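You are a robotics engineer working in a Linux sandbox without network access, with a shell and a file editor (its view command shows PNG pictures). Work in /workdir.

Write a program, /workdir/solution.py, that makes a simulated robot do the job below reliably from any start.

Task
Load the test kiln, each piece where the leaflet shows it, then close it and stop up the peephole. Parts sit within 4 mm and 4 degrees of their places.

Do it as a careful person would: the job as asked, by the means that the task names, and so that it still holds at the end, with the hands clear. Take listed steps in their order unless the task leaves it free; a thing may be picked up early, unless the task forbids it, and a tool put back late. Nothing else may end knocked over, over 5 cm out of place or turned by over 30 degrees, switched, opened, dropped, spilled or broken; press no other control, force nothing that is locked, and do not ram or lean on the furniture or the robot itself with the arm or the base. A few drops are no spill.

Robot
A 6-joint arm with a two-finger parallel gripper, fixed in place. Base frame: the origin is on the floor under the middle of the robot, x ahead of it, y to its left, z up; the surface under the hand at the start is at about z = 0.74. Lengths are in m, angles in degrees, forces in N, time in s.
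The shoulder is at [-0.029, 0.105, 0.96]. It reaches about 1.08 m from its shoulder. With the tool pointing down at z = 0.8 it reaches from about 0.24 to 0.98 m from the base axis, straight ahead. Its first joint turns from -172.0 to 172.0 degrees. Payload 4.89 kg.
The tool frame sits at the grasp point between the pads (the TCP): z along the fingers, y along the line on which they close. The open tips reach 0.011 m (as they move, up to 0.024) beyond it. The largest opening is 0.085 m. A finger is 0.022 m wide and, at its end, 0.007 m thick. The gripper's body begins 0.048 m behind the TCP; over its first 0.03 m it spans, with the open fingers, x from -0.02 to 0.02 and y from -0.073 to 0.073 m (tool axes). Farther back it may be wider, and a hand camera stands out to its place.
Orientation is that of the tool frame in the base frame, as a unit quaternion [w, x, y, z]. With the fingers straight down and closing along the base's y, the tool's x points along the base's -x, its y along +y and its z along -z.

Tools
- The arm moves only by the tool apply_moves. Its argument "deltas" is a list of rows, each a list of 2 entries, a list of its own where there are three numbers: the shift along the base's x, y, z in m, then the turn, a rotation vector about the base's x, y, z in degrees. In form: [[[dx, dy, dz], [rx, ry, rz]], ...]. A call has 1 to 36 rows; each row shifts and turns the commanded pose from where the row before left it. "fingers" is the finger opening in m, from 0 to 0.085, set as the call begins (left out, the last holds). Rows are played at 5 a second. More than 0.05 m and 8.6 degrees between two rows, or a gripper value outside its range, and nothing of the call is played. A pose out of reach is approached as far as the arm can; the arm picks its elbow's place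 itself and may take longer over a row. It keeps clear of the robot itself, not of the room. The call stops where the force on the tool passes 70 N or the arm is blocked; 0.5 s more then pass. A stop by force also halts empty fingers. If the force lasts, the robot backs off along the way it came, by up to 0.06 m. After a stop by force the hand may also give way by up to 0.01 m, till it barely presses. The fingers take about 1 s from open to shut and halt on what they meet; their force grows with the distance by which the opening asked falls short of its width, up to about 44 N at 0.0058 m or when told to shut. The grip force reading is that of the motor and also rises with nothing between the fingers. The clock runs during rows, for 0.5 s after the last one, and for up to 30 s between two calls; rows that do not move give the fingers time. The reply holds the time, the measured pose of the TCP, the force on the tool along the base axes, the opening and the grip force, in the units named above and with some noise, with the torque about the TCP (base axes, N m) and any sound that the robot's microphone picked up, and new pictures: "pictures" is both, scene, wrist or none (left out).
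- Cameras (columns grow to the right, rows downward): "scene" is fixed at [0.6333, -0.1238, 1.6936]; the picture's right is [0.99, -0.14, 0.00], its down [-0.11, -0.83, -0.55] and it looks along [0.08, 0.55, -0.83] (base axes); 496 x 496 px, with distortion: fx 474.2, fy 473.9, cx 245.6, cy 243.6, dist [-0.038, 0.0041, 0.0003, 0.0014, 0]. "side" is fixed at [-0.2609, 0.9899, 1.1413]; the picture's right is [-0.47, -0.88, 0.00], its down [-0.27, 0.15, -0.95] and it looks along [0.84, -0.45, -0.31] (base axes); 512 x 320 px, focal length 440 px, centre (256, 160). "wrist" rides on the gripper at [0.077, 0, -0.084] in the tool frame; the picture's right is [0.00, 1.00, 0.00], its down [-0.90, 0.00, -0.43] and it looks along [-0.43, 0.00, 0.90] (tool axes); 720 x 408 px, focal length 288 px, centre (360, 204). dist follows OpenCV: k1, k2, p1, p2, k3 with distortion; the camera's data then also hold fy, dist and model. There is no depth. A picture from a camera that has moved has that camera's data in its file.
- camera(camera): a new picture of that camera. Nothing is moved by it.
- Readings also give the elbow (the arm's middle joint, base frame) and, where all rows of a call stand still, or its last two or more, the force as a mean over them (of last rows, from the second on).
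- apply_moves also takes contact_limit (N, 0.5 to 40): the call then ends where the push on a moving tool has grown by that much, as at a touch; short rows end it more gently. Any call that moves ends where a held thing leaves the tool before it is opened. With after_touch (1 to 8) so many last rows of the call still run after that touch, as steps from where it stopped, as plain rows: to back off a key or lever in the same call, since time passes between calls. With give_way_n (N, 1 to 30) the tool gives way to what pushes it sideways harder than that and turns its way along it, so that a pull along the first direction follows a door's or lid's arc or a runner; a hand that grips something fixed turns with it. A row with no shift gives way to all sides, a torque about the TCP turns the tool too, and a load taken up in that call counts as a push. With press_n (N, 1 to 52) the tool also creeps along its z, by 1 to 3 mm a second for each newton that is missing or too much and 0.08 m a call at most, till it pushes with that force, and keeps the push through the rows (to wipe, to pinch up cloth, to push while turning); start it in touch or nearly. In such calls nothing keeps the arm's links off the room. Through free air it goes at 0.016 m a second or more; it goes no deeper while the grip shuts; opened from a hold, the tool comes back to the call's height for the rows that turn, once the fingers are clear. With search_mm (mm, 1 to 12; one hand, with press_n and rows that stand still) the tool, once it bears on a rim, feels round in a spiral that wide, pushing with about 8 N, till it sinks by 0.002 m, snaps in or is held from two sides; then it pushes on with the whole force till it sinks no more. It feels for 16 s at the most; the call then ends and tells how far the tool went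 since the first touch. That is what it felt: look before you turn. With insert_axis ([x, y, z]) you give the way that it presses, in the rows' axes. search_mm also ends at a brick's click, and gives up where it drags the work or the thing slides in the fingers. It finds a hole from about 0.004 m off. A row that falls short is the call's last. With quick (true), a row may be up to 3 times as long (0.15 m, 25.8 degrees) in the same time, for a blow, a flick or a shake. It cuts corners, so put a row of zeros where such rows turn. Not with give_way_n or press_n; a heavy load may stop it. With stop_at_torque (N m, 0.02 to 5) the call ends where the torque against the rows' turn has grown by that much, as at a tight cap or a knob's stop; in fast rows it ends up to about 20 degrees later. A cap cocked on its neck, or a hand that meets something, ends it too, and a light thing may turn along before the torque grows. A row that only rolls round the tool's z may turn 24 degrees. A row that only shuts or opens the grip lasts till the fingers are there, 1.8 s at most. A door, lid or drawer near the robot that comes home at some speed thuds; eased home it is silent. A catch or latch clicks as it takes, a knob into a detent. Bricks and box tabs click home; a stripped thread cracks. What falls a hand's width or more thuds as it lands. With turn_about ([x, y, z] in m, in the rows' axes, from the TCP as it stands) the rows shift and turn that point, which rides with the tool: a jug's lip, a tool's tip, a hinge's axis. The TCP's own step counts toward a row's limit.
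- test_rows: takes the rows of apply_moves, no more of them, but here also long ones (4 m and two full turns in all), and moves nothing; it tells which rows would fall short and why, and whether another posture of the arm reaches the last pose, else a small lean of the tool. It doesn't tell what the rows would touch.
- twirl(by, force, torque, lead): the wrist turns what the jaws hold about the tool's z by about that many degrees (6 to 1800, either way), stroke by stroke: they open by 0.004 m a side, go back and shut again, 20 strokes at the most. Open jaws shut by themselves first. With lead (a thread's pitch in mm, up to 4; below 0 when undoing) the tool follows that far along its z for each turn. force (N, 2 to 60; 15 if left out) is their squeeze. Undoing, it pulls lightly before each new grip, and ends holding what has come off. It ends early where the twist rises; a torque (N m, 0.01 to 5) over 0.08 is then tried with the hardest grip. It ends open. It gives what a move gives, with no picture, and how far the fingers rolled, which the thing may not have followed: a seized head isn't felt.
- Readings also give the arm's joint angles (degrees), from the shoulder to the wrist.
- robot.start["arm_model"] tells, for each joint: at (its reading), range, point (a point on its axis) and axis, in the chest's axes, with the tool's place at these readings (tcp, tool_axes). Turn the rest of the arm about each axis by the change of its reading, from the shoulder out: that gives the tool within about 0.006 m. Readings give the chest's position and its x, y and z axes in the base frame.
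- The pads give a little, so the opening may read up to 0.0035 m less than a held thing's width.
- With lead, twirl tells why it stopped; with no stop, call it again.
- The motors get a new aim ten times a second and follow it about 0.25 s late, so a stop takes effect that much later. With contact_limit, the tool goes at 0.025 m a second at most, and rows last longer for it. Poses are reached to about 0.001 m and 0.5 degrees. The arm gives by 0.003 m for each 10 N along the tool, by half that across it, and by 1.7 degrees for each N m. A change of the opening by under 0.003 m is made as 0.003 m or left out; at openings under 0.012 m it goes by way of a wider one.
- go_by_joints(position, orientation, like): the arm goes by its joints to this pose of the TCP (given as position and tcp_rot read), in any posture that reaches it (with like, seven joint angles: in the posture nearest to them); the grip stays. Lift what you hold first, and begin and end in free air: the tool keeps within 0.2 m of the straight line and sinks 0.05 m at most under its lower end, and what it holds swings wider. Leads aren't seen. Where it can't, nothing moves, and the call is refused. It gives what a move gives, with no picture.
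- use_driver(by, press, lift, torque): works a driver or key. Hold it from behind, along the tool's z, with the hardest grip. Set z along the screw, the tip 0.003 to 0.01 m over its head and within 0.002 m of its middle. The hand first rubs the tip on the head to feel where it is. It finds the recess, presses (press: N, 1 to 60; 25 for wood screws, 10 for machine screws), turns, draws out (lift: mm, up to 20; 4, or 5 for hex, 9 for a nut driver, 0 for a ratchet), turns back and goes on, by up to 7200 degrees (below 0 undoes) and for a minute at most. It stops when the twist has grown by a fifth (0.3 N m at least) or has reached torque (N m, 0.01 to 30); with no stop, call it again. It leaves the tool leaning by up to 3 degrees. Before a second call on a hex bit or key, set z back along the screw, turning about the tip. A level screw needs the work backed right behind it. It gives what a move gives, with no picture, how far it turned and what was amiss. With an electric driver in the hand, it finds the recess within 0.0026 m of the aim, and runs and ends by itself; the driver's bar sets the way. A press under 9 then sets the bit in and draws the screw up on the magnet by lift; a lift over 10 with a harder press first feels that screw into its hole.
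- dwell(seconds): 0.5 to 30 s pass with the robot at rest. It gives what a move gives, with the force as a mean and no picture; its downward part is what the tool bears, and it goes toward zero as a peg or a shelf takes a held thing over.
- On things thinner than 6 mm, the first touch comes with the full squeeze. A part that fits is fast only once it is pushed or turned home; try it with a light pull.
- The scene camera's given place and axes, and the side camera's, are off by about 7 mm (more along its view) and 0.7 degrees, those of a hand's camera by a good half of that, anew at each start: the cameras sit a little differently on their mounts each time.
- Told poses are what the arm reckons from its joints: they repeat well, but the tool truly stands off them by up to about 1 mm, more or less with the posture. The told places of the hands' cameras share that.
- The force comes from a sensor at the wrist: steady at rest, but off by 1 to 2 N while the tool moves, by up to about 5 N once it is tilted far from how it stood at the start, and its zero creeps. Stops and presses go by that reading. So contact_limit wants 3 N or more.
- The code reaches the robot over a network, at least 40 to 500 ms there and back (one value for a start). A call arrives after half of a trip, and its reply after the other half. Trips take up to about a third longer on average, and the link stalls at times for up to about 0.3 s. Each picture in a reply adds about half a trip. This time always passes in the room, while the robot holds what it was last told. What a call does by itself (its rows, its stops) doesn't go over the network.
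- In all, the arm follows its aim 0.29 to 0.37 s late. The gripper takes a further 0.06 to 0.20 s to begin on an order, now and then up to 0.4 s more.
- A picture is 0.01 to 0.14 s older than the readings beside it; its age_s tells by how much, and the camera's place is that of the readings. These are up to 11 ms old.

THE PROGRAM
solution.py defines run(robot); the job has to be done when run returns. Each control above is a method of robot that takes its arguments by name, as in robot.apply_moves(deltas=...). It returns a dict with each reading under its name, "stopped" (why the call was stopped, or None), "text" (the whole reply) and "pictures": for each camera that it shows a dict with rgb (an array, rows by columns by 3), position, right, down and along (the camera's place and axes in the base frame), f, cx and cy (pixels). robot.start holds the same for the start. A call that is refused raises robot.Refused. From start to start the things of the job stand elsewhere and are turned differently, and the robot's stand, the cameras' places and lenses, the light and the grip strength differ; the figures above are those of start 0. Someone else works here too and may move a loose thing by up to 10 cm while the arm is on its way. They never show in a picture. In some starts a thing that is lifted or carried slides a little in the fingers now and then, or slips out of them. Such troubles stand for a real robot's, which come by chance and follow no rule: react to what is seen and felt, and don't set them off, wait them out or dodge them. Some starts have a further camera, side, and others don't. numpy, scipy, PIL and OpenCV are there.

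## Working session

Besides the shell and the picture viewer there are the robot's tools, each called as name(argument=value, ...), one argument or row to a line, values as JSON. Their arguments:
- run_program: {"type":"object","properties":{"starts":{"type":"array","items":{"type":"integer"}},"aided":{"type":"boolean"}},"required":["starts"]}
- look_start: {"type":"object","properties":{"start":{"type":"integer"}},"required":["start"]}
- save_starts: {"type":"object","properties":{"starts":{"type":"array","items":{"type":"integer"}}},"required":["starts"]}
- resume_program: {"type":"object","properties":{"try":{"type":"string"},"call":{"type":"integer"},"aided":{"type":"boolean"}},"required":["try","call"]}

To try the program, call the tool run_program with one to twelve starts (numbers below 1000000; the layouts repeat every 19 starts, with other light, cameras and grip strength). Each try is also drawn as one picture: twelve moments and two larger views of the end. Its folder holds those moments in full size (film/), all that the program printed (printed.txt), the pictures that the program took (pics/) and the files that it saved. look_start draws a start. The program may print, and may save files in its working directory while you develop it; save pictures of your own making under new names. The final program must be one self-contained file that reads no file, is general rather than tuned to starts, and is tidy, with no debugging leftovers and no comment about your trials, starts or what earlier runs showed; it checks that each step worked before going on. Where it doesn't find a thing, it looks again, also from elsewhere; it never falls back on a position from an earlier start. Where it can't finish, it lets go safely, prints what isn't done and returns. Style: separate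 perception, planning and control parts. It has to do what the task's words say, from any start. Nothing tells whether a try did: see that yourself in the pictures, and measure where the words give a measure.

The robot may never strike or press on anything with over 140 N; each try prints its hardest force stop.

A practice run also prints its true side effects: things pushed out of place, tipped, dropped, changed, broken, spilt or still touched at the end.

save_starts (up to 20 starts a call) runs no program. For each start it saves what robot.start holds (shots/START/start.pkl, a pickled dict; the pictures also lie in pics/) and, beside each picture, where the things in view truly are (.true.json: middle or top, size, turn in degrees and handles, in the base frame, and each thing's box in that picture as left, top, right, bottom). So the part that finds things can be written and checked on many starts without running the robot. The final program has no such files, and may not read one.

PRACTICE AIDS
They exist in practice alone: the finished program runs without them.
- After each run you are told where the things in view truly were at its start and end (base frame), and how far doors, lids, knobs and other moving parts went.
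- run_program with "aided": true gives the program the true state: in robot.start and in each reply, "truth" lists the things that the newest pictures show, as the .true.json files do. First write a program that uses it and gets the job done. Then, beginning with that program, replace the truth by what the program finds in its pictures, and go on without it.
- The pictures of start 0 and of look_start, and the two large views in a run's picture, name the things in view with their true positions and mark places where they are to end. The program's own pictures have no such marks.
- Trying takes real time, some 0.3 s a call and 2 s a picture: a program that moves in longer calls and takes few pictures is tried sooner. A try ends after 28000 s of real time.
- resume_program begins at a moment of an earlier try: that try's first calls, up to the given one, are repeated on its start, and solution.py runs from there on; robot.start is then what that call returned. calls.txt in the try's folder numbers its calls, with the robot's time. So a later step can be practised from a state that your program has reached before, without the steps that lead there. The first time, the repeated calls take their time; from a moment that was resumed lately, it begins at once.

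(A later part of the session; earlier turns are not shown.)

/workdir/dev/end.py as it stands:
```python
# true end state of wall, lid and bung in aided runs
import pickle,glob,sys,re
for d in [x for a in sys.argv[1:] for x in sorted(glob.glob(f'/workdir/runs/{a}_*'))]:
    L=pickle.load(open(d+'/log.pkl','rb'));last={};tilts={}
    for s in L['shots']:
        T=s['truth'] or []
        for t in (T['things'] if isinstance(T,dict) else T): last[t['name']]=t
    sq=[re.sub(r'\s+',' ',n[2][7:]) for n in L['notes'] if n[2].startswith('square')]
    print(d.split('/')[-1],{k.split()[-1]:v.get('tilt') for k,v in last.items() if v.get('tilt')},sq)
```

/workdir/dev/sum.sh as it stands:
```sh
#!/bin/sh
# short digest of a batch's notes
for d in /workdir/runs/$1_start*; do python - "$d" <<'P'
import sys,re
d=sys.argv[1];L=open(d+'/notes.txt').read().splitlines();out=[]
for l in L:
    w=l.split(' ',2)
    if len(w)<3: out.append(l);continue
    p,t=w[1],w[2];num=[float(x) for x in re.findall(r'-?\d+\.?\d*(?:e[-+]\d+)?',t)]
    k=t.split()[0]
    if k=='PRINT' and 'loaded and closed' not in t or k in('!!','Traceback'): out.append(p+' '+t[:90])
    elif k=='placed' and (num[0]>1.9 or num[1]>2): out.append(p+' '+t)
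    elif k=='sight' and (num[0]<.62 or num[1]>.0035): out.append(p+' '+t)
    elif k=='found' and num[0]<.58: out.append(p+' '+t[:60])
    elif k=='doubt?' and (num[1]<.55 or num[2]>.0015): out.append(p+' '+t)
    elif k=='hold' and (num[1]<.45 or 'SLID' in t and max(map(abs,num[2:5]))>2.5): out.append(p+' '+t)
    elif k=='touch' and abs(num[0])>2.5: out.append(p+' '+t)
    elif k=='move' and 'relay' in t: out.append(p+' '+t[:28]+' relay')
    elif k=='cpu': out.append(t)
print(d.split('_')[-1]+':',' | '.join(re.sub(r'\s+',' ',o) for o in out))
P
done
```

run_program(
  starts=[100,101,102,103,104,105,106,107,108,109,110,111],
  aided=true,
)

```text
start 100: the program ran to its end; ended at 722 s after 288 calls; force stops 0; side effects: none; picture: runs/027_start100/film.png
truly, at the start (base frame, m): kiln prop middle [0.243, 0.676, 0.759], turned 39.0 degrees; kiln shelf middle [0.308, 0.642, 0.744], turned -41.0 degrees; kiln prop middle [0.139, 0.771, 0.759], turned -77.0 degrees; kiln shelf middle [0.363, 0.571, 0.744], turned -48.0 degrees; pink unfired dish middle [0.912, 0.181, 0.751], turned -148.0 degrees; yellow unfired dish middle [0.737, 0.485, 0.751], turned 144.0 degrees; blue unfired cup middle [0.785, 0.098, 0.759], turned 142.0 degrees; green unfired vase middle [0.458, 0.461, 0.761], turned 72.0 degrees; purple unfired bowl middle [0.71, 0.263, 0.754], turned -26.0 degrees; witness cone pack middle [0.612, 0.335, 0.758], turned -113.0 degrees; kiln wall section middle [0.377, 0.923, 0.795], turned 72.0 degrees; kiln lid middle [0.846, 0.361, 0.766], turned -34.0 degrees; peephole bung middle [0.529, 0.368, 0.752], turned 43.0 degrees
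truly, at the end (base frame, m): kiln prop middle [0.607, 0.595, 0.802], turned -45.0 degrees; kiln shelf middle [0.598, 0.535, 0.825], turned -45.0 degrees; kiln prop middle [0.538, 0.523, 0.802], turned 135.0 degrees; kiln shelf middle [0.547, 0.583, 0.825], turned -45.0 degrees; pink unfired dish middle [0.551, 0.581, 0.794], turned -69.0 degrees; yellow unfired dish middle [0.595, 0.537, 0.794], turned 148.0 degrees; blue unfired cup middle [0.571, 0.607, 0.849], turned 121.0 degrees; green unfired vase middle [0.621, 0.558, 0.851], turned 58.0 degrees; purple unfired bowl middle [0.525, 0.561, 0.844], turned -7.0 degrees; witness cone pack middle [0.574, 0.511, 0.848], turned -45.0 degrees; kiln wall section middle [0.572, 0.56, 0.83], turned -45.0 degrees; kiln lid middle [0.573, 0.559, 0.904], turned -45.0 degrees; peephole bung middle [0.529, 0.466, 0.848], turned -45.0 degrees; test kiln leaflet middle [0.737, 0.747, 0.873], turned -37.0 degrees
The kiln is loaded and closed, and the peephole is stopped.

start 101: the program ran to its end; ended at 685 s after 287 calls; force stops 0; side effects: none; picture: runs/027_start101/film.png
truly, at the start (base frame, m): kiln prop middle [0.191, 0.754, 0.759], turned -40.0 degrees; kiln shelf middle [0.329, 0.698, 0.744], turned -52.0 degrees; kiln prop middle [0.242, 0.815, 0.759], turned 147.0 degrees; kiln shelf middle [0.403, 0.554, 0.744], turned 63.0 degrees; pink unfired dish middle [0.519, 0.465, 0.751], turned 103.0 degrees; yellow unfired dish middle [0.603, 0.38, 0.751], turned 51.0 degrees; blue unfired cup middle [0.734, 0.395, 0.759], turned 0.0 degrees; green unfired vase middle [0.712, 0.709, 0.761], turned 57.0 degrees; purple unfired bowl middle [0.785, 0.241, 0.754], turned -158.0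 degrees; witness cone pack middle [0.783, 0.473, 0.758], turned -168.0 degrees; kiln wall section middle [0.451, 0.854, 0.795], turned -39.0 degrees; kiln lid middle [0.948, 0.325, 0.766], turned 45.0 degrees; peephole bung middle [0.644, 0.441, 0.752], turned -45.0 degrees
truly, at the end (base frame, m): kiln prop middle [0.573, 0.559, 0.802], turned 135.0 degrees; kiln shelf middle [0.633, 0.569, 0.825], turned -45.0 degrees; kiln prop middle [0.643, 0.63, 0.802], turned -45.0 degrees; kiln shelf middle [0.583, 0.618, 0.825], turned 135.0 degrees; pink unfired dish middle [0.586, 0.616, 0.794], turned 99.0 degrees; yellow unfired dish middle [0.63, 0.572, 0.794], turned -27.0 degrees; blue unfired cup middle [0.606, 0.642, 0.849], turned -50.0 degrees; green unfired vase middle [0.656, 0.593, 0.851], turned 4.0 degrees; purple unfired bowl middle [0.56, 0.595, 0.844], turned -121.0 degrees; witness cone pack middle [0.61, 0.546, 0.848], turned 135.0 degrees; kiln wall section middle [0.609, 0.594, 0.83], turned -45.0 degrees; kiln lid middle [0.609, 0.594, 0.904], turned 45.0 degrees; peephole bung middle [0.566, 0.501, 0.848], turned -45.0 degrees; test kiln leaflet middle [0.829, 0.83, 0.873], turned -37.0 degrees
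green vase: the green vase is not where it was
The kiln is loaded and closed, and the peephole is stopped.

start 102: the program ran to its end; ended at 719 s after 288 calls; force stops 0; side effects: none; picture: runs/027_start102/film.png
truly, at the start (base frame, m): kiln prop middle [0.119, 0.641, 0.759], turned -42.0 degrees; kiln shelf middle [0.2, 0.689, 0.744], turned 59.0 degrees; kiln prop middle [0.092, 0.822, 0.759], turned -13.0 degrees; kiln shelf middle [0.306, 0.614, 0.744], turned -57.0 degrees; pink unfired dish middle [0.5, 0.274, 0.751], turned -69.0 degrees; yellow unfired dish middle [0.372, 0.391, 0.751], turned 7.0 degrees; blue unfired cup middle [0.633, 0.17, 0.759], turned 170.0 degrees; green unfired vase middle [0.667, 0.539, 0.761], turned 152.0 degrees; purple unfired bowl middle [0.3, 0.464, 0.754], turned -114.0 degrees; witness cone pack middle [0.66, 0.094, 0.758], turned 13.0 degrees; kiln wall section middle [0.309, 0.904, 0.795], turned 145.0 degrees; kiln lid middle [0.733, 0.346, 0.766], turned -60.0 degrees; peephole bung middle [0.85, 0.209, 0.752], turned -83.0 degrees
truly, at the end (base frame, m): kiln prop middle [0.502, 0.56, 0.802], turned -45.0 degrees; kiln shelf middle [0.492, 0.498, 0.825], turned -45.0 degrees; kiln prop middle [0.431, 0.488, 0.802], turned 135.0 degrees; kiln shelf middle [0.442, 0.548, 0.825], turned -45.0 degrees; pink unfired dish middle [0.444, 0.545, 0.794], turned -40.0 degrees; yellow unfired dish middle [0.489, 0.501, 0.794], turned -40.0 degrees; blue unfired cup middle [0.465, 0.572, 0.849], turned 175.0 degrees; green unfired vase middle [0.515, 0.522, 0.851], turned 158.0 degrees; purple unfired bowl middle [0.418, 0.525, 0.844], turned -81.0 degrees; witness cone pack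 middle [0.468, 0.475, 0.848], turned 135.0 degrees; kiln wall section middle [0.468, 0.523, 0.83], turned -45.0 degrees; kiln lid middle [0.467, 0.523, 0.904], turned -45.0 degrees; peephole bung middle [0.424, 0.43, 0.848], turned -45.0 degrees; test kiln leaflet middle [0.691, 0.743, 0.873], turned -39.0 degrees
wall section: the wall section is not where it was
The kiln is loaded and closed, and the peephole is stopped.

start 103: the program ran to its end; ended at 739 s after 305 calls; force stops 0; side effects: none; picture: runs/027_start103/film.png
truly, at the start (base frame, m): kiln prop middle [0.254, 0.719, 0.759], turned -20.0 degrees; kiln shelf middle [0.385, 0.689, 0.744], turned -41.0 degrees; kiln prop middle [0.299, 0.835, 0.759], turned -50.0 degrees; kiln shelf middle [0.442, 0.622, 0.744], turned -48.0 degrees; pink unfired dish middle [0.502, 0.465, 0.751], turned 115.0 degrees; yellow unfired dish middle [0.957, 0.128, 0.751], turned -14.0 degrees; blue unfired cup middle [0.726, 0.383, 0.759], turned -87.0 degrees; green unfired vase middle [0.747, 0.227, 0.761], turned 20.0 degrees; purple unfired bowl middle [0.853, 0.517, 0.754], turned -84.0 degrees; witness cone pack middle [0.836, 0.201, 0.758], turned 109.0 degrees; kiln wall section middle [0.466, 0.948, 0.795], turned -160.0 degrees; kiln lid middle [0.936, 0.349, 0.766], turned -54.0 degrees; peephole bung middle [0.694, 0.309, 0.752], turned -106.0 degrees
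truly, at the end (base frame, m): kiln prop middle [0.679, 0.595, 0.802], turned -45.0 degrees; kiln shelf middle [0.668, 0.534, 0.825], turned -45.0 degrees; kiln prop middle [0.608, 0.523, 0.802], turned 135.0 degrees; kiln shelf middle [0.618, 0.583, 0.825], turned -45.0 degrees; pink unfired dish middle [0.621, 0.58, 0.794], turned 103.0 degrees; yellow unfired dish middle [0.666, 0.536, 0.794], turned -18.0 degrees; blue unfired cup middle [0.642, 0.607, 0.849], turned -136.0 degrees; green unfired vase middle [0.691, 0.557, 0.851], turned 77.0 degrees; purple unfired bowl middle [0.596, 0.56, 0.844], turned -104.0 degrees; witness cone pack middle [0.644, 0.51, 0.848], turned 135.0 degrees; kiln wall section middle [0.644, 0.559, 0.83], turned -45.0 degrees; kiln lid middle [0.645, 0.559, 0.904], turned -45.0 degrees; peephole bung middle [0.6, 0.466, 0.848], turned -45.0 degrees; test kiln leaflet middle [0.882, 0.776, 0.873], turned -56.0 degrees
shelf: a move was stopped in row 6: the held thing left the tool
The kiln is loaded and closed, and the peephole is stopped.

start 104: the program ran to its end; ended at 747 s after 275 calls; force stops 0; side effects: none; picture: runs/027_start104/film.png
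truly, at the start (base frame, m): kiln prop middle [0.424, 0.741, 0.759], turned -60.0 degrees; kiln shelf middle [0.335, 0.682, 0.744], turned 130.0 degrees; kiln prop middle [0.248, 0.754, 0.759], turned -67.0 degrees; kiln shelf middle [0.524, 0.447, 0.744], turned 35.0 degrees; pink unfired dish middle [0.607, 0.371, 0.751], turned 152.0 degrees; yellow unfired dish middle [0.714, 0.309, 0.751], turned 79.0 degrees; blue unfired cup middle [0.775, 0.165, 0.759], turned -88.0 degrees; green unfired vase middle [0.699, 0.428, 0.761], turned -43.0 degrees; purple unfired bowl middle [0.788, 0.623, 0.754], turned -122.0 degrees; witness cone pack middle [0.764, 0.513, 0.758], turned -143.0 degrees; kiln wall section middle [0.493, 0.932, 0.795], turned 56.0 degrees; kiln lid middle [0.892, 0.378, 0.766], turned 150.0 degrees; peephole bung middle [0.732, 0.218, 0.752], turned 99.0 degrees
truly, at the end (base frame, m): kiln prop middle [0.644, 0.63, 0.802], turned 135.0 degrees; kiln shelf middle [0.633, 0.569, 0.825], turned 135.0 degrees; kiln prop middle [0.572, 0.558, 0.802], turned 135.0 degrees; kiln shelf middle [0.583, 0.619, 0.825], turned 135.0 degrees; pink unfired dish middle [0.586, 0.616, 0.794], turned -137.0 degrees; yellow unfired dish middle [0.629, 0.573, 0.794], turned 11.0 degrees; blue unfired cup middle [0.606, 0.642, 0.849], turned -73.0 degrees; green unfired vase middle [0.656, 0.592, 0.851], turned -16.0 degrees; purple unfired bowl middle [0.56, 0.595, 0.844], turned -173.0 degrees; witness cone pack middle [0.609, 0.546, 0.848], turned 135.0 degrees; kiln wall section middle [0.558, 1.003, 0.795], turned 54.0 degrees; kiln lid middle [0.892, 0.378, 0.766], turned 150.0 degrees; peephole bung middle [0.732, 0.218, 0.752], turned 99.0 degrees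; test kiln leaflet middle [0.849, 0.799, 0.873], turned -42.0 degrees
prop: a move was stopped in row 5: the held thing left the tool
wall section: the wall section is not where it was
wall section: no grip serves
wall section: no grip serves
wall section: no grip serves
wall section: no grip serves
wall section: no grip serves
wall section: no grip serves
wall section: no grip serves
Given up (too many attempts). Not in place: wall section, lid, bung.

start 105: the program ran to its end; ended at 736 s after 285 calls; force stops 0; side effects: none; picture: runs/027_start105/film.png
truly, at the start (base frame, m): kiln prop middle [0.112, 0.722, 0.759], turned 120.0 degrees; kiln shelf middle [0.253, 0.609, 0.744], turned -28.0 degrees; kiln prop middle [0.181, 0.763, 0.759], turned -39.0 degrees; kiln shelf middle [0.343, 0.55, 0.744], turned 118.0 degrees; pink unfired dish middle [0.476, 0.362, 0.751], turned -5.0 degrees; yellow unfired dish middle [0.701, 0.172, 0.751], turned -59.0 degrees; blue unfired cup middle [0.726, 0.459, 0.759], turned -80.0 degrees; green unfired vase middle [0.426, 0.434, 0.761], turned 103.0 degrees; purple unfired bowl middle [0.566, 0.281, 0.754], turned 98.0 degrees; witness cone pack middle [0.64, 0.233, 0.758], turned 65.0 degrees; kiln wall section middle [0.316, 0.865, 0.795], turned 155.0 degrees; kiln lid middle [0.825, 0.331, 0.766], turned 127.0 degrees; peephole bung middle [0.761, 0.075, 0.752], turned 145.0 degrees
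truly, at the end (base frame, m): kiln prop middle [0.501, 0.488, 0.802], turned -45.0 degrees; kiln shelf middle [0.563, 0.499, 0.825], turned -45.0 degrees; kiln prop middle [0.573, 0.559, 0.802], turned -45.0 degrees; kiln shelf middle [0.513, 0.548, 0.825], turned 135.0 degrees; pink unfired dish middle [0.516, 0.545, 0.794], turned 38.0 degrees; yellow unfired dish middle [0.559, 0.501, 0.794], turned -77.0 degrees; blue unfired cup middle [0.536, 0.572, 0.849], turned -142.0 degrees; green unfired vase middle [0.585, 0.522, 0.851], turned 97.0 degrees; purple unfired bowl middle [0.489, 0.524, 0.844], turned 178.0 degrees; witness cone pack middle [0.539, 0.475, 0.848], turned 135.0 degrees; kiln wall section middle [0.538, 0.524, 0.83], turned -45.0 degrees; kiln lid middle [0.536, 0.524, 0.904], turned 135.0 degrees; peephole bung middle [0.494, 0.432, 0.848], turned -45.0 degrees; test kiln leaflet middle [0.723, 0.717, 0.873], turned -45.0 degrees
shelf: the fingers did not shut on the piece
The kiln is loaded and closed, and the peephole is stopped.

start 106: the program ran to its end; ended at 765 s after 289 calls; force stops 0; side effects: none; picture: runs/027_start106/film.png
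truly, at the start (base frame, m): kiln prop middle [0.784, 0.004, 0.759], turned 29.0 degrees; kiln shelf middle [0.615, -0.211, 0.744], turned -125.0 degrees; kiln prop middle [0.697, -0.261, 0.759], turned -136.0 degrees; kiln shelf middle [0.462, -0.307, 0.744], turned -54.0 degrees; pink unfired dish middle [0.345, -0.399, 0.751], turned 60.0 degrees; yellow unfired dish middle [0.114, -0.702, 0.751], turned -37.0 degrees; blue unfired cup middle [0.325, -0.492, 0.759], turned 54.0 degrees; green unfired vase middle [0.244, -0.5, 0.761], turned 133.0 degrees; purple unfired bowl middle [0.608, -0.607, 0.754], turned -46.0 degrees; witness cone pack middle [0.259, -0.835, 0.758], turned -67.0 degrees; kiln wall section middle [0.862, -0.311, 0.795], turned 40.0 degrees; kiln lid middle [0.352, -0.712, 0.766], turned -138.0 degrees; peephole bung middle [0.188, -0.615, 0.752], turned -21.0 degrees
truly, at the end (base frame, m): kiln prop middle [0.488, -0.431, 0.802], turned -135.0 degrees; kiln shelf middle [0.498, -0.491, 0.825], turned -135.0 degrees; kiln prop middle [0.559, -0.502, 0.802], turned 45.0 degrees; kiln shelf middle [0.547, -0.441, 0.825], turned 45.0 degrees; pink unfired dish middle [0.545, -0.445, 0.794], turned 74.0 degrees; yellow unfired dish middle [0.501, -0.488, 0.794], turned -20.0 degrees; blue unfired cup middle [0.572, -0.465, 0.849], turned 57.0 degrees; green unfired vase middle [0.522, -0.514, 0.851], turned 92.0 degrees; purple unfired bowl middle [0.525, -0.419, 0.844], turned -40.0 degrees; witness cone pack middle [0.474, -0.467, 0.848], turned 45.0 degrees; kiln wall section middle [0.523, -0.468, 0.83], turned -135.0 degrees; kiln lid middle [0.523, -0.467, 0.904], turned -135.0 degrees; peephole bung middle [0.43, -0.424,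 0.848], turned -135.0 degrees; test kiln leaflet middle [0.734, -0.712, 0.873], turned -127.0 degrees
shelf: the fingers did not shut on the piece
The kiln is loaded and closed, and the peephole is stopped.

start 107: the program ran to its end; ended at 758 s after 307 calls; force stops 0; side effects: none; picture: runs/027_start107/film.png
truly, at the start (base frame, m): kiln prop middle [0.122, 0.667, 0.759], turned 129.0 degrees; kiln shelf middle [0.31, 0.575, 0.744], turned -47.0 degrees; kiln prop middle [0.234, 0.712, 0.759], turned -94.0 degrees; kiln shelf middle [0.401, 0.457, 0.744], turned -150.0 degrees; pink unfired dish middle [0.555, 0.302, 0.751], turned 148.0 degrees; yellow unfired dish middle [0.834, 0.021, 0.751], turned 27.0 degrees; blue unfired cup middle [0.59, 0.227, 0.759], turned 54.0 degrees; green unfired vase middle [0.46, 0.541, 0.761], turned -173.0 degrees; purple unfired bowl middle [0.815, 0.452, 0.754], turned -156.0 degrees; witness cone pack middle [0.907, 0.078, 0.758], turned -90.0 degrees; kiln wall section middle [0.431, 0.753, 0.795], turned -45.0 degrees; kiln lid middle [0.861, 0.241, 0.766], turned -36.0 degrees; peephole bung middle [0.718, 0.117, 0.752], turned -176.0 degrees
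truly, at the end (base frame, m): kiln prop middle [0.572, 0.417, 0.802], turned -45.0 degrees; kiln shelf middle [0.634, 0.428, 0.825], turned -45.0 degrees; kiln prop middle [0.644, 0.488, 0.802], turned 135.0 degrees; kiln shelf middle [0.583, 0.477, 0.825], turned 135.0 degrees; pink unfired dish middle [0.587, 0.475, 0.794], turned 118.0 degrees; yellow unfired dish middle [0.63, 0.43, 0.794], turned -18.0 degrees; blue unfired cup middle [0.607, 0.5, 0.849], turned -10.0 degrees; green unfired vase middle [0.657, 0.452, 0.851], turned -127.0 degrees; purple unfired bowl middle [0.56, 0.454, 0.844], turned 170.0 degrees; witness cone pack middle [0.609, 0.405, 0.848], turned -45.0 degrees; kiln wall section middle [0.608, 0.453, 0.83], turned -45.0 degrees; kiln lid middle [0.608, 0.454, 0.904], turned -45.0 degrees; peephole bung middle [0.565, 0.36, 0.848], turned -45.0 degrees; test kiln leaflet middle [0.822, 0.673, 0.873], turned -47.0 degrees
shelf: the fingers did not shut on the piece
The kiln is loaded and closed, and the peephole is stopped.

start 108: the program ran to its end; ended at 693 s after 290 calls; force stops 0; side effects: none; picture: runs/027_start108/film.png
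truly, at the start (base frame, m): kiln prop middle [0.262, 0.613, 0.759], turned -44.0 degrees; kiln shelf middle [0.379, 0.572, 0.744], turned -42.0 degrees; kiln prop middle [0.274, 0.723, 0.759], turned 118.0 degrees; kiln shelf middle [0.435, 0.504, 0.744], turned -37.0 degrees; pink unfired dish middle [0.599, 0.286, 0.751], turned -35.0 degrees; yellow unfired dish middle [0.689, 0.26, 0.751], turned 28.0 degrees; blue unfired cup middle [0.549, 0.339, 0.759], turned 169.0 degrees; green unfired vase middle [0.794, 0.512, 0.761], turned -16.0 degrees; purple unfired bowl middle [0.748, 0.337, 0.754], turned 37.0 degrees; witness cone pack middle [0.747, 0.188, 0.758], turned -121.0 degrees; kiln wall section middle [0.479, 0.761, 0.795], turned -49.0 degrees; kiln lid middle [0.931, 0.283, 0.766], turned 143.0 degrees; peephole bung middle [0.841, 0.159, 0.752], turned -104.0 degrees
truly, at the end (base frame, m): kiln prop middle [0.679, 0.524, 0.802], turned 135.0 degrees; kiln shelf middle [0.668, 0.463, 0.825], turned -45.0 degrees; kiln prop middle [0.608, 0.453, 0.802], turned -45.0 degrees; kiln shelf middle [0.618, 0.512, 0.825], turned -45.0 degrees; pink unfired dish middle [0.621, 0.51, 0.794], turned 14.0 degrees; yellow unfired dish middle [0.666, 0.466, 0.794], turned -13.0 degrees; blue unfired cup middle [0.642, 0.536, 0.849], turned 100.0 degrees; green unfired vase middle [0.691, 0.487, 0.851], turned -14.0 degrees; purple unfired bowl middle [0.595, 0.49, 0.844], turned 39.0 degrees; witness cone pack middle [0.644, 0.439, 0.848], turned -45.0 degrees; kiln wall section middle [0.644, 0.489, 0.83], turned -45.0 degrees; kiln lid middle [0.643, 0.488, 0.904], turned 135.0 degrees; peephole bung middle [0.601, 0.395, 0.848], turned -45.0 degrees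; test kiln leaflet middle [0.827, 0.746, 0.873], turned -43.0 degrees
shelf: the fingers did not shut on the piece
The kiln is loaded and closed, and the peephole is stopped.

start 109: the program ran to its end; ended at 688 s after 274 calls; force stops 0; side effects: none; picture: runs/027_start109/film.png
truly, at the start (base frame, m): kiln prop middle [0.214, 0.639, 0.759], turned -47.0 degrees; kiln shelf middle [0.271, 0.543, 0.744], turned -42.0 degrees; kiln prop middle [0.078, 0.72, 0.759], turned 33.0 degrees; kiln shelf middle [0.392, 0.556, 0.744], turned -40.0 degrees; pink unfired dish middle [0.496, 0.259, 0.751], turned 152.0 degrees; yellow unfired dish middle [0.745, 0.053, 0.751], turned -155.0 degrees; blue unfired cup middle [0.875, 0.022, 0.759], turned -141.0 degrees; green unfired vase middle [0.751, 0.386, 0.761], turned -108.0 degrees; purple unfired bowl middle [0.642, 0.274, 0.754], turned 26.0 degrees; witness cone pack middle [0.689, 0.543, 0.758], turned 118.0 degrees; kiln wall section middle [0.333, 0.822, 0.795], turned -22.0 degrees; kiln lid middle [0.821, 0.245, 0.766], turned -46.0 degrees; peephole bung middle [0.653, 0.142, 0.752], turned 127.0 degrees
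truly, at the end (base frame, m): kiln prop middle [0.573, 0.489, 0.802], turned 135.0 degrees; kiln shelf middle [0.562, 0.428, 0.825], turned -45.0 degrees; kiln prop middle [0.502, 0.416, 0.802], turned -45.0 degrees; kiln shelf middle [0.512, 0.477, 0.825], turned -45.0 degrees; pink unfired dish middle [0.515, 0.474, 0.794], turned 135.0 degrees; yellow unfired dish middle [0.559, 0.43, 0.794], turned 157.0 degrees; blue unfired cup middle [0.536, 0.501, 0.849], turned -118.0 degrees; green unfired vase middle [0.585, 0.451, 0.851], turned -49.0 degrees; purple unfired bowl middle [0.49, 0.454, 0.844], turned 44.0 degrees; witness cone pack middle [0.538, 0.404, 0.848], turned 136.0 degrees; kiln wall section middle [0.538, 0.453, 0.83], turned -45.0 degrees; kiln lid middle [0.538, 0.452, 0.904], turned -45.0 degrees; peephole bung middle [0.495, 0.359, 0.848], turned -45.0 degrees; test kiln leaflet middle [0.769, 0.685, 0.873], turned -48.0 degrees
The kiln is loaded and closed, and the peephole is stopped.

start 110: the program ran to its end; ended at 645 s after 277 calls; force stops 0; side effects: none; picture: runs/027_start110/film.png
truly, at the start (base frame, m): kiln prop middle [0.292, 0.666, 0.759], turned -53.0 degrees; kiln shelf middle [0.416, 0.625, 0.744], turned -44.0 degrees; kiln prop middle [0.376, 0.88, 0.759], turned -104.0 degrees; kiln shelf middle [0.472, 0.566, 0.744], turned -55.0 degrees; pink unfired dish middle [0.512, 0.46, 0.751], turned -16.0 degrees; yellow unfired dish middle [0.612, 0.335, 0.751], turned 79.0 degrees; blue unfired cup middle [0.717, 0.359, 0.759], turned -156.0 degrees; green unfired vase middle [0.784, 0.252, 0.761], turned -155.0 degrees; purple unfired bowl middle [0.888, 0.404, 0.754], turned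 -45.0 degrees; witness cone pack middle [0.775, 0.166, 0.758], turned 159.0 degrees; kiln wall section middle [0.539, 0.785, 0.795], turned -46.0 degrees; kiln lid middle [0.995, 0.236, 0.766], turned -127.0 degrees; peephole bung middle [0.906, 0.09, 0.752], turned -75.0 degrees
truly, at the end (base frame, m): kiln prop middle [0.714, 0.559, 0.802], turned 135.0 degrees; kiln shelf middle [0.703, 0.498, 0.825], turned -45.0 degrees; kiln prop middle [0.643, 0.489, 0.802], turned 135.0 degrees; kiln shelf middle [0.654, 0.547, 0.825], turned -45.0 degrees; pink unfired dish middle [0.657, 0.545, 0.794], turned -34.0 degrees; yellow unfired dish middle [0.701, 0.502, 0.794], turned 13.0 degrees; blue unfired cup middle [0.677, 0.572, 0.849], turned 150.0 degrees; green unfired vase middle [0.727, 0.522, 0.851], turned -142.0 degrees; purple unfired bowl middle [0.63, 0.525, 0.844], turned -44.0 degrees; kiln wall section middle [0.679, 0.524, 0.83], turned -45.0 degrees; kiln lid middle [0.679, 0.523, 0.904], turned -135.0 degrees; peephole bung middle [0.637, 0.43, 0.848], turned -45.0 degrees; test kiln leaflet middle [0.911, 0.756, 0.873], turned -48.0 degrees
blue cup: the blue cup is not where it was
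The kiln is loaded and closed, and the peephole is stopped.

start 111: the program ran to its end; ended at 770 s after 324 calls; force stops 0; side effects: none; picture: runs/027_start111/film.png
truly, at the start (base frame, m): kiln prop middle [0.394, 0.773, 0.759], turned -43.0 degrees; kiln shelf middle [0.451, 0.6, 0.744], turned -39.0 degrees; kiln prop middle [0.348, 0.681, 0.759], turned -30.0 degrees; kiln shelf middle [0.649, 0.657, 0.744], turned 102.0 degrees; pink unfired dish middle [0.769, 0.316, 0.751], turned -94.0 degrees; yellow unfired dish middle [0.597, 0.372, 0.751], turned 80.0 degrees; blue unfired cup middle [0.887, 0.101, 0.759], turned 90.0 degrees; green unfired vase middle [0.711, 0.239, 0.761], turned 180.0 degrees; purple unfired bowl middle [0.501, 0.544, 0.754], turned 147.0 degrees; witness cone pack middle [1.028, 0.134, 0.758], turned -121.0 degrees; kiln wall section middle [0.553, 0.873, 0.795], turned -32.0 degrees; kiln lid middle [0.982, 0.293, 0.766], turned 135.0 degrees; peephole bung middle [0.914, 0.162, 0.752], turned 63.0 degrees
truly, at the end (base frame, m): kiln prop middle [0.679, 0.452, 0.802], turned 135.0 degrees; kiln shelf middle [0.739, 0.463, 0.825], turned -45.0 degrees; kiln prop middle [0.75, 0.524, 0.802], turned -45.0 degrees; kiln shelf middle [0.689, 0.512, 0.825], turned 135.0 degrees; pink unfired dish middle [0.693, 0.51, 0.794], turned -55.0 degrees; yellow unfired dish middle [0.735, 0.467, 0.794], turned 15.0 degrees; blue unfired cup middle [0.712, 0.537, 0.849], turned 12.0 degrees; green unfired vase middle [0.763, 0.487, 0.851], turned -178.0 degrees; purple unfired bowl middle [0.665, 0.489, 0.844], turned 97.0 degrees; witness cone pack middle [0.716, 0.44, 0.848], turned -44.0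 degrees; kiln wall section middle [0.715, 0.488, 0.83], turned -45.0 degrees; kiln lid middle [0.714, 0.487, 0.904], turned 136.0 degrees; peephole bung middle [0.672, 0.394, 0.848], turned -45.0 degrees; test kiln leaflet middle [0.925, 0.663, 0.873], turned -49.0 degrees
shelf: a move was stopped in row 6: the held thing left the tool
lid: a move was stopped in row 6: the held thing left the tool
The kiln is loaded and closed, and the peephole is stopped.
```

```bash
cd /workdir; ls; ls src dev; wc -l src/*.py
```

```text
dev
pics
runs
shots
solution.py
src
start0
view
dev:
base.py
build.sh
cal.pkl
col.pkl
collect.py
ed.py
end.py
ex1.py
ex2.py
ex3.py
ex4.py
force.py
he14.pkl
hook.py
lib.py
m1.pkl
m1.py
m2.py
m3.py
mc.py
measure.py
mkexp.py
r1.py
r2.py
r3.py
show.py
solution_016.py
solution_027.py
src_v1
src_v2
sum.sh
t1.py
t10.py
t11.py
t12.py
t13.py
t14.py
t15.py
t16.py
t17.py
t18.py
t19.py
t2.py
t20.py
t21.py
t22.py
t23.py
t24.py
t25.py
t3.py
t30.py
t31.py
t32.py
t33.py
t34.py
t35.py
t36.py
t37.py
t38.py
t4.py
t5.py
t6.py
t7.py
t8.py
t9.py

src:
a_geometry.py
b_catalogue.py
c_view.py
d_scene.py
e_arm.py
f_plan.py
g_control.py
h_job.py
  171 src/a_geometry.py
  202 src/b_catalogue.py
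  508 src/c_view.py
  167 src/d_scene.py
   92 src/e_arm.py
  236 src/f_plan.py
  133 src/g_control.py
  305 src/h_job.py
 1814 total
```

```bash
cd /workdir; sh dev/sum.sh 027 | tail -80; python dev/end.py 027
```

```text
start100: p28 doubt? prop 2 0.88 [0.0018 0.1184] | p70 hold bung 0.6 0.76 [ 3.6 0.1 -3.4] [ 0.1 1. -0.1] SLID | p70 touch 3.7 [-4.5, -5.6, 0.6] 24.0 [-1.4 -3.7 2.4] | cpu 73 sim 721.5 pictures 77
start101: p37 sight green vase 0.0 [0.0085 0.0014] | p37 PRINT green vase: the green vase is not where it was | p70 hold bung 0.46 0.71 [-5.3 0.1 5. ] [-0.1 -0.4 0.1] SLID | p70 touch 14.5 [-5.3, -4.0, 0.0] 23.9 [ -3.6 -14.5 0.1] | p71 !! stopped in row 2: it sank and bears again, or is held from two sides; the commanded pos | p71 touch -9.8 [0.3, 0.2, -0.1] 23.9 [-1.2 9.8 -1.3] | cpu 70 sim 685.2 pictures 77
start102: p55 sight wall section 0.06 [8.400e-03 1.026e+01] | p55 PRINT wall section: the wall section is not where it was | cpu 77 sim 718.6 pictures 78
start103: p25 hold prop 0.52 0.93 [ 0.3 -0.1 2.7] [ 0.1 0.2 -0.2] SLID | p31 hold shelf 0.21 0.88 [0.2 0. 3.8] [-0.1 -0.2 0.1] SLID | p34 !! stopped in row 6: the held thing left the tool; the commanded pose is now the measured  | p34 PRINT shelf: a move was stopped in row 6: the held thing left the tool | p39 hold shelf 0.25 0.84 [ 1.9 -0.1 5.4] [0.2 4.6 0. ] SLID | p58 move wall section 11.7 2.5 [ relay | p78 placed bung [2.1 0.4] | cpu 74 sim 739.2 pictures 81
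start104: p24 !! stopped in row 5: the held thing left the tool; the commanded pose is now the measured  | p24 PRINT prop: a move was stopped in row 5: the held thing left the tool | p59 sight wall section 0.38 [0.0218 2.161 ] | p59 PRINT wall section: the wall section is not where it was | p63 PRINT wall section: no grip serves | p67 PRINT wall section: no grip serves | p71 PRINT wall section: no grip serves | p75 PRINT wall section: no grip serves | p79 PRINT wall section: no grip serves | p83 PRINT wall section: no grip serves | p87 PRINT wall section: no grip serves | p87 PRINT Given up (too many attempts). Not in place: wall section, lid, bung. | cpu 85 sim 746.7 pictures 88
start105: p33 PRINT shelf: the fingers did not shut on the piece | cpu 76 sim 735.4 pictures 76
start106: p33 PRINT shelf: the fingers did not shut on the piece | cpu 78 sim 764.3 pictures 76
start107: p29 PRINT shelf: the fingers did not shut on the piece | p78 placed bung [2.2 0.3] | cpu 78 sim 758.3 pictures 81
start108: p21 hold prop 0.48 0.93 [0.1 0. 3.6] [ 0. -0.2 -0.2] SLID | p29 PRINT shelf: the fingers did not shut on the piece | cpu 73 sim 692.8 pictures 78
start109: p13 hold pink dish 0.24 0.78 [ 0. -0. -3.8] [ 0.2 -0.1 -0. ] SLID | p67 hold bung 0.21 0.78 [ 4. 0.1 -0.8] [ 0.1 6.9 -0.2] SLID | cpu 73 sim 688.0 pictures 73
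start110: p41 sight blue cup 0.0 [0.0096 0.0019] | p41 PRINT blue cup: the blue cup is not where it was | p63 doubt? purple bowl 2 0.54 [0. 0.] | p70 touch -2.9 [-1.1, -0.3, -0.3] 24.0 [0.1 2.9 0.3] | cpu 71 sim 644.6 pictures 76
start111: p17 hold yellow dish 0.17 0.76 [-0.6 0. -4.4] [-0.4 -1.9 0. ] SLID | p34 !! stopped in row 6: the held thing left the tool; the commanded pose is now the measured  | p34 PRINT shelf: a move was stopped in row 6: the held thing left the tool | p66 !! stopped in row 6: the held thing left the tool; the commanded pose is now the measured  | p66 PRINT lid: a move was stopped in row 6: the held thing left the tool | p74 move bung 9.8 0.0 [ 1. 68. relay | p86 doubt? bung 1 0.89 [0.0016 0.6999] | cpu 89 sim 769.4 pictures 90
027_start100 {'bung': 3} ['-1.4 [ 1.6 0.7 -0.5] [-1.5 -1. -0.4] 3']
027_start101 {'bung': 3} ['-1.3 [ 1.9 0.1 -0.5] [-1.4 0.5 -0.1] 3']
027_start102 {'bung': 3} ['-1.1 [ 1.5 0.1 -0.1] [-1.1 0.1 -0.3] 3']
027_start103 {'bung': 3} ['-1.6 [ 1. -0.6 0.4] [-1.5 -1.3 0.2] 3']
027_start104 {} []
027_start105 {'bung': 3} ['-1.1 [ 2. -0.1 -0.5] [-1.2 0.2 0.4] 3']
027_start106 {'bung': 3} ['0.3 [ 2.9 -0.1 0.8] [ 0.5 -0.6 -0.5] 3']
027_start107 {'bung': 3} ['-0.1 [ 1.9 -1.6 0.2] [-0. -1.3 -1. ] 3', '-1.4 [ 1.4 -0.9 0.4] [-1.3 -1.4 -0.9] 3']
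027_start108 {'bung': 3} ['-0.0 [2.5 0. 0.6] [0.1 0.5 0.6] 3']
027_start109 {'bung': 3} ['-1.5 [ 1.7 -0.6 0.2] [-1.4 0.7 -0.3] 3']
027_start110 {'bung': 3} ['-0.0 [3.6 0.2 0.7] [0.1 0.4 1. ] 3']
027_start111 {'bung': 3} ['0.1 [ 3.1 -0.8 0.6] [ 0.2 0.3 -0. ] 3']
```

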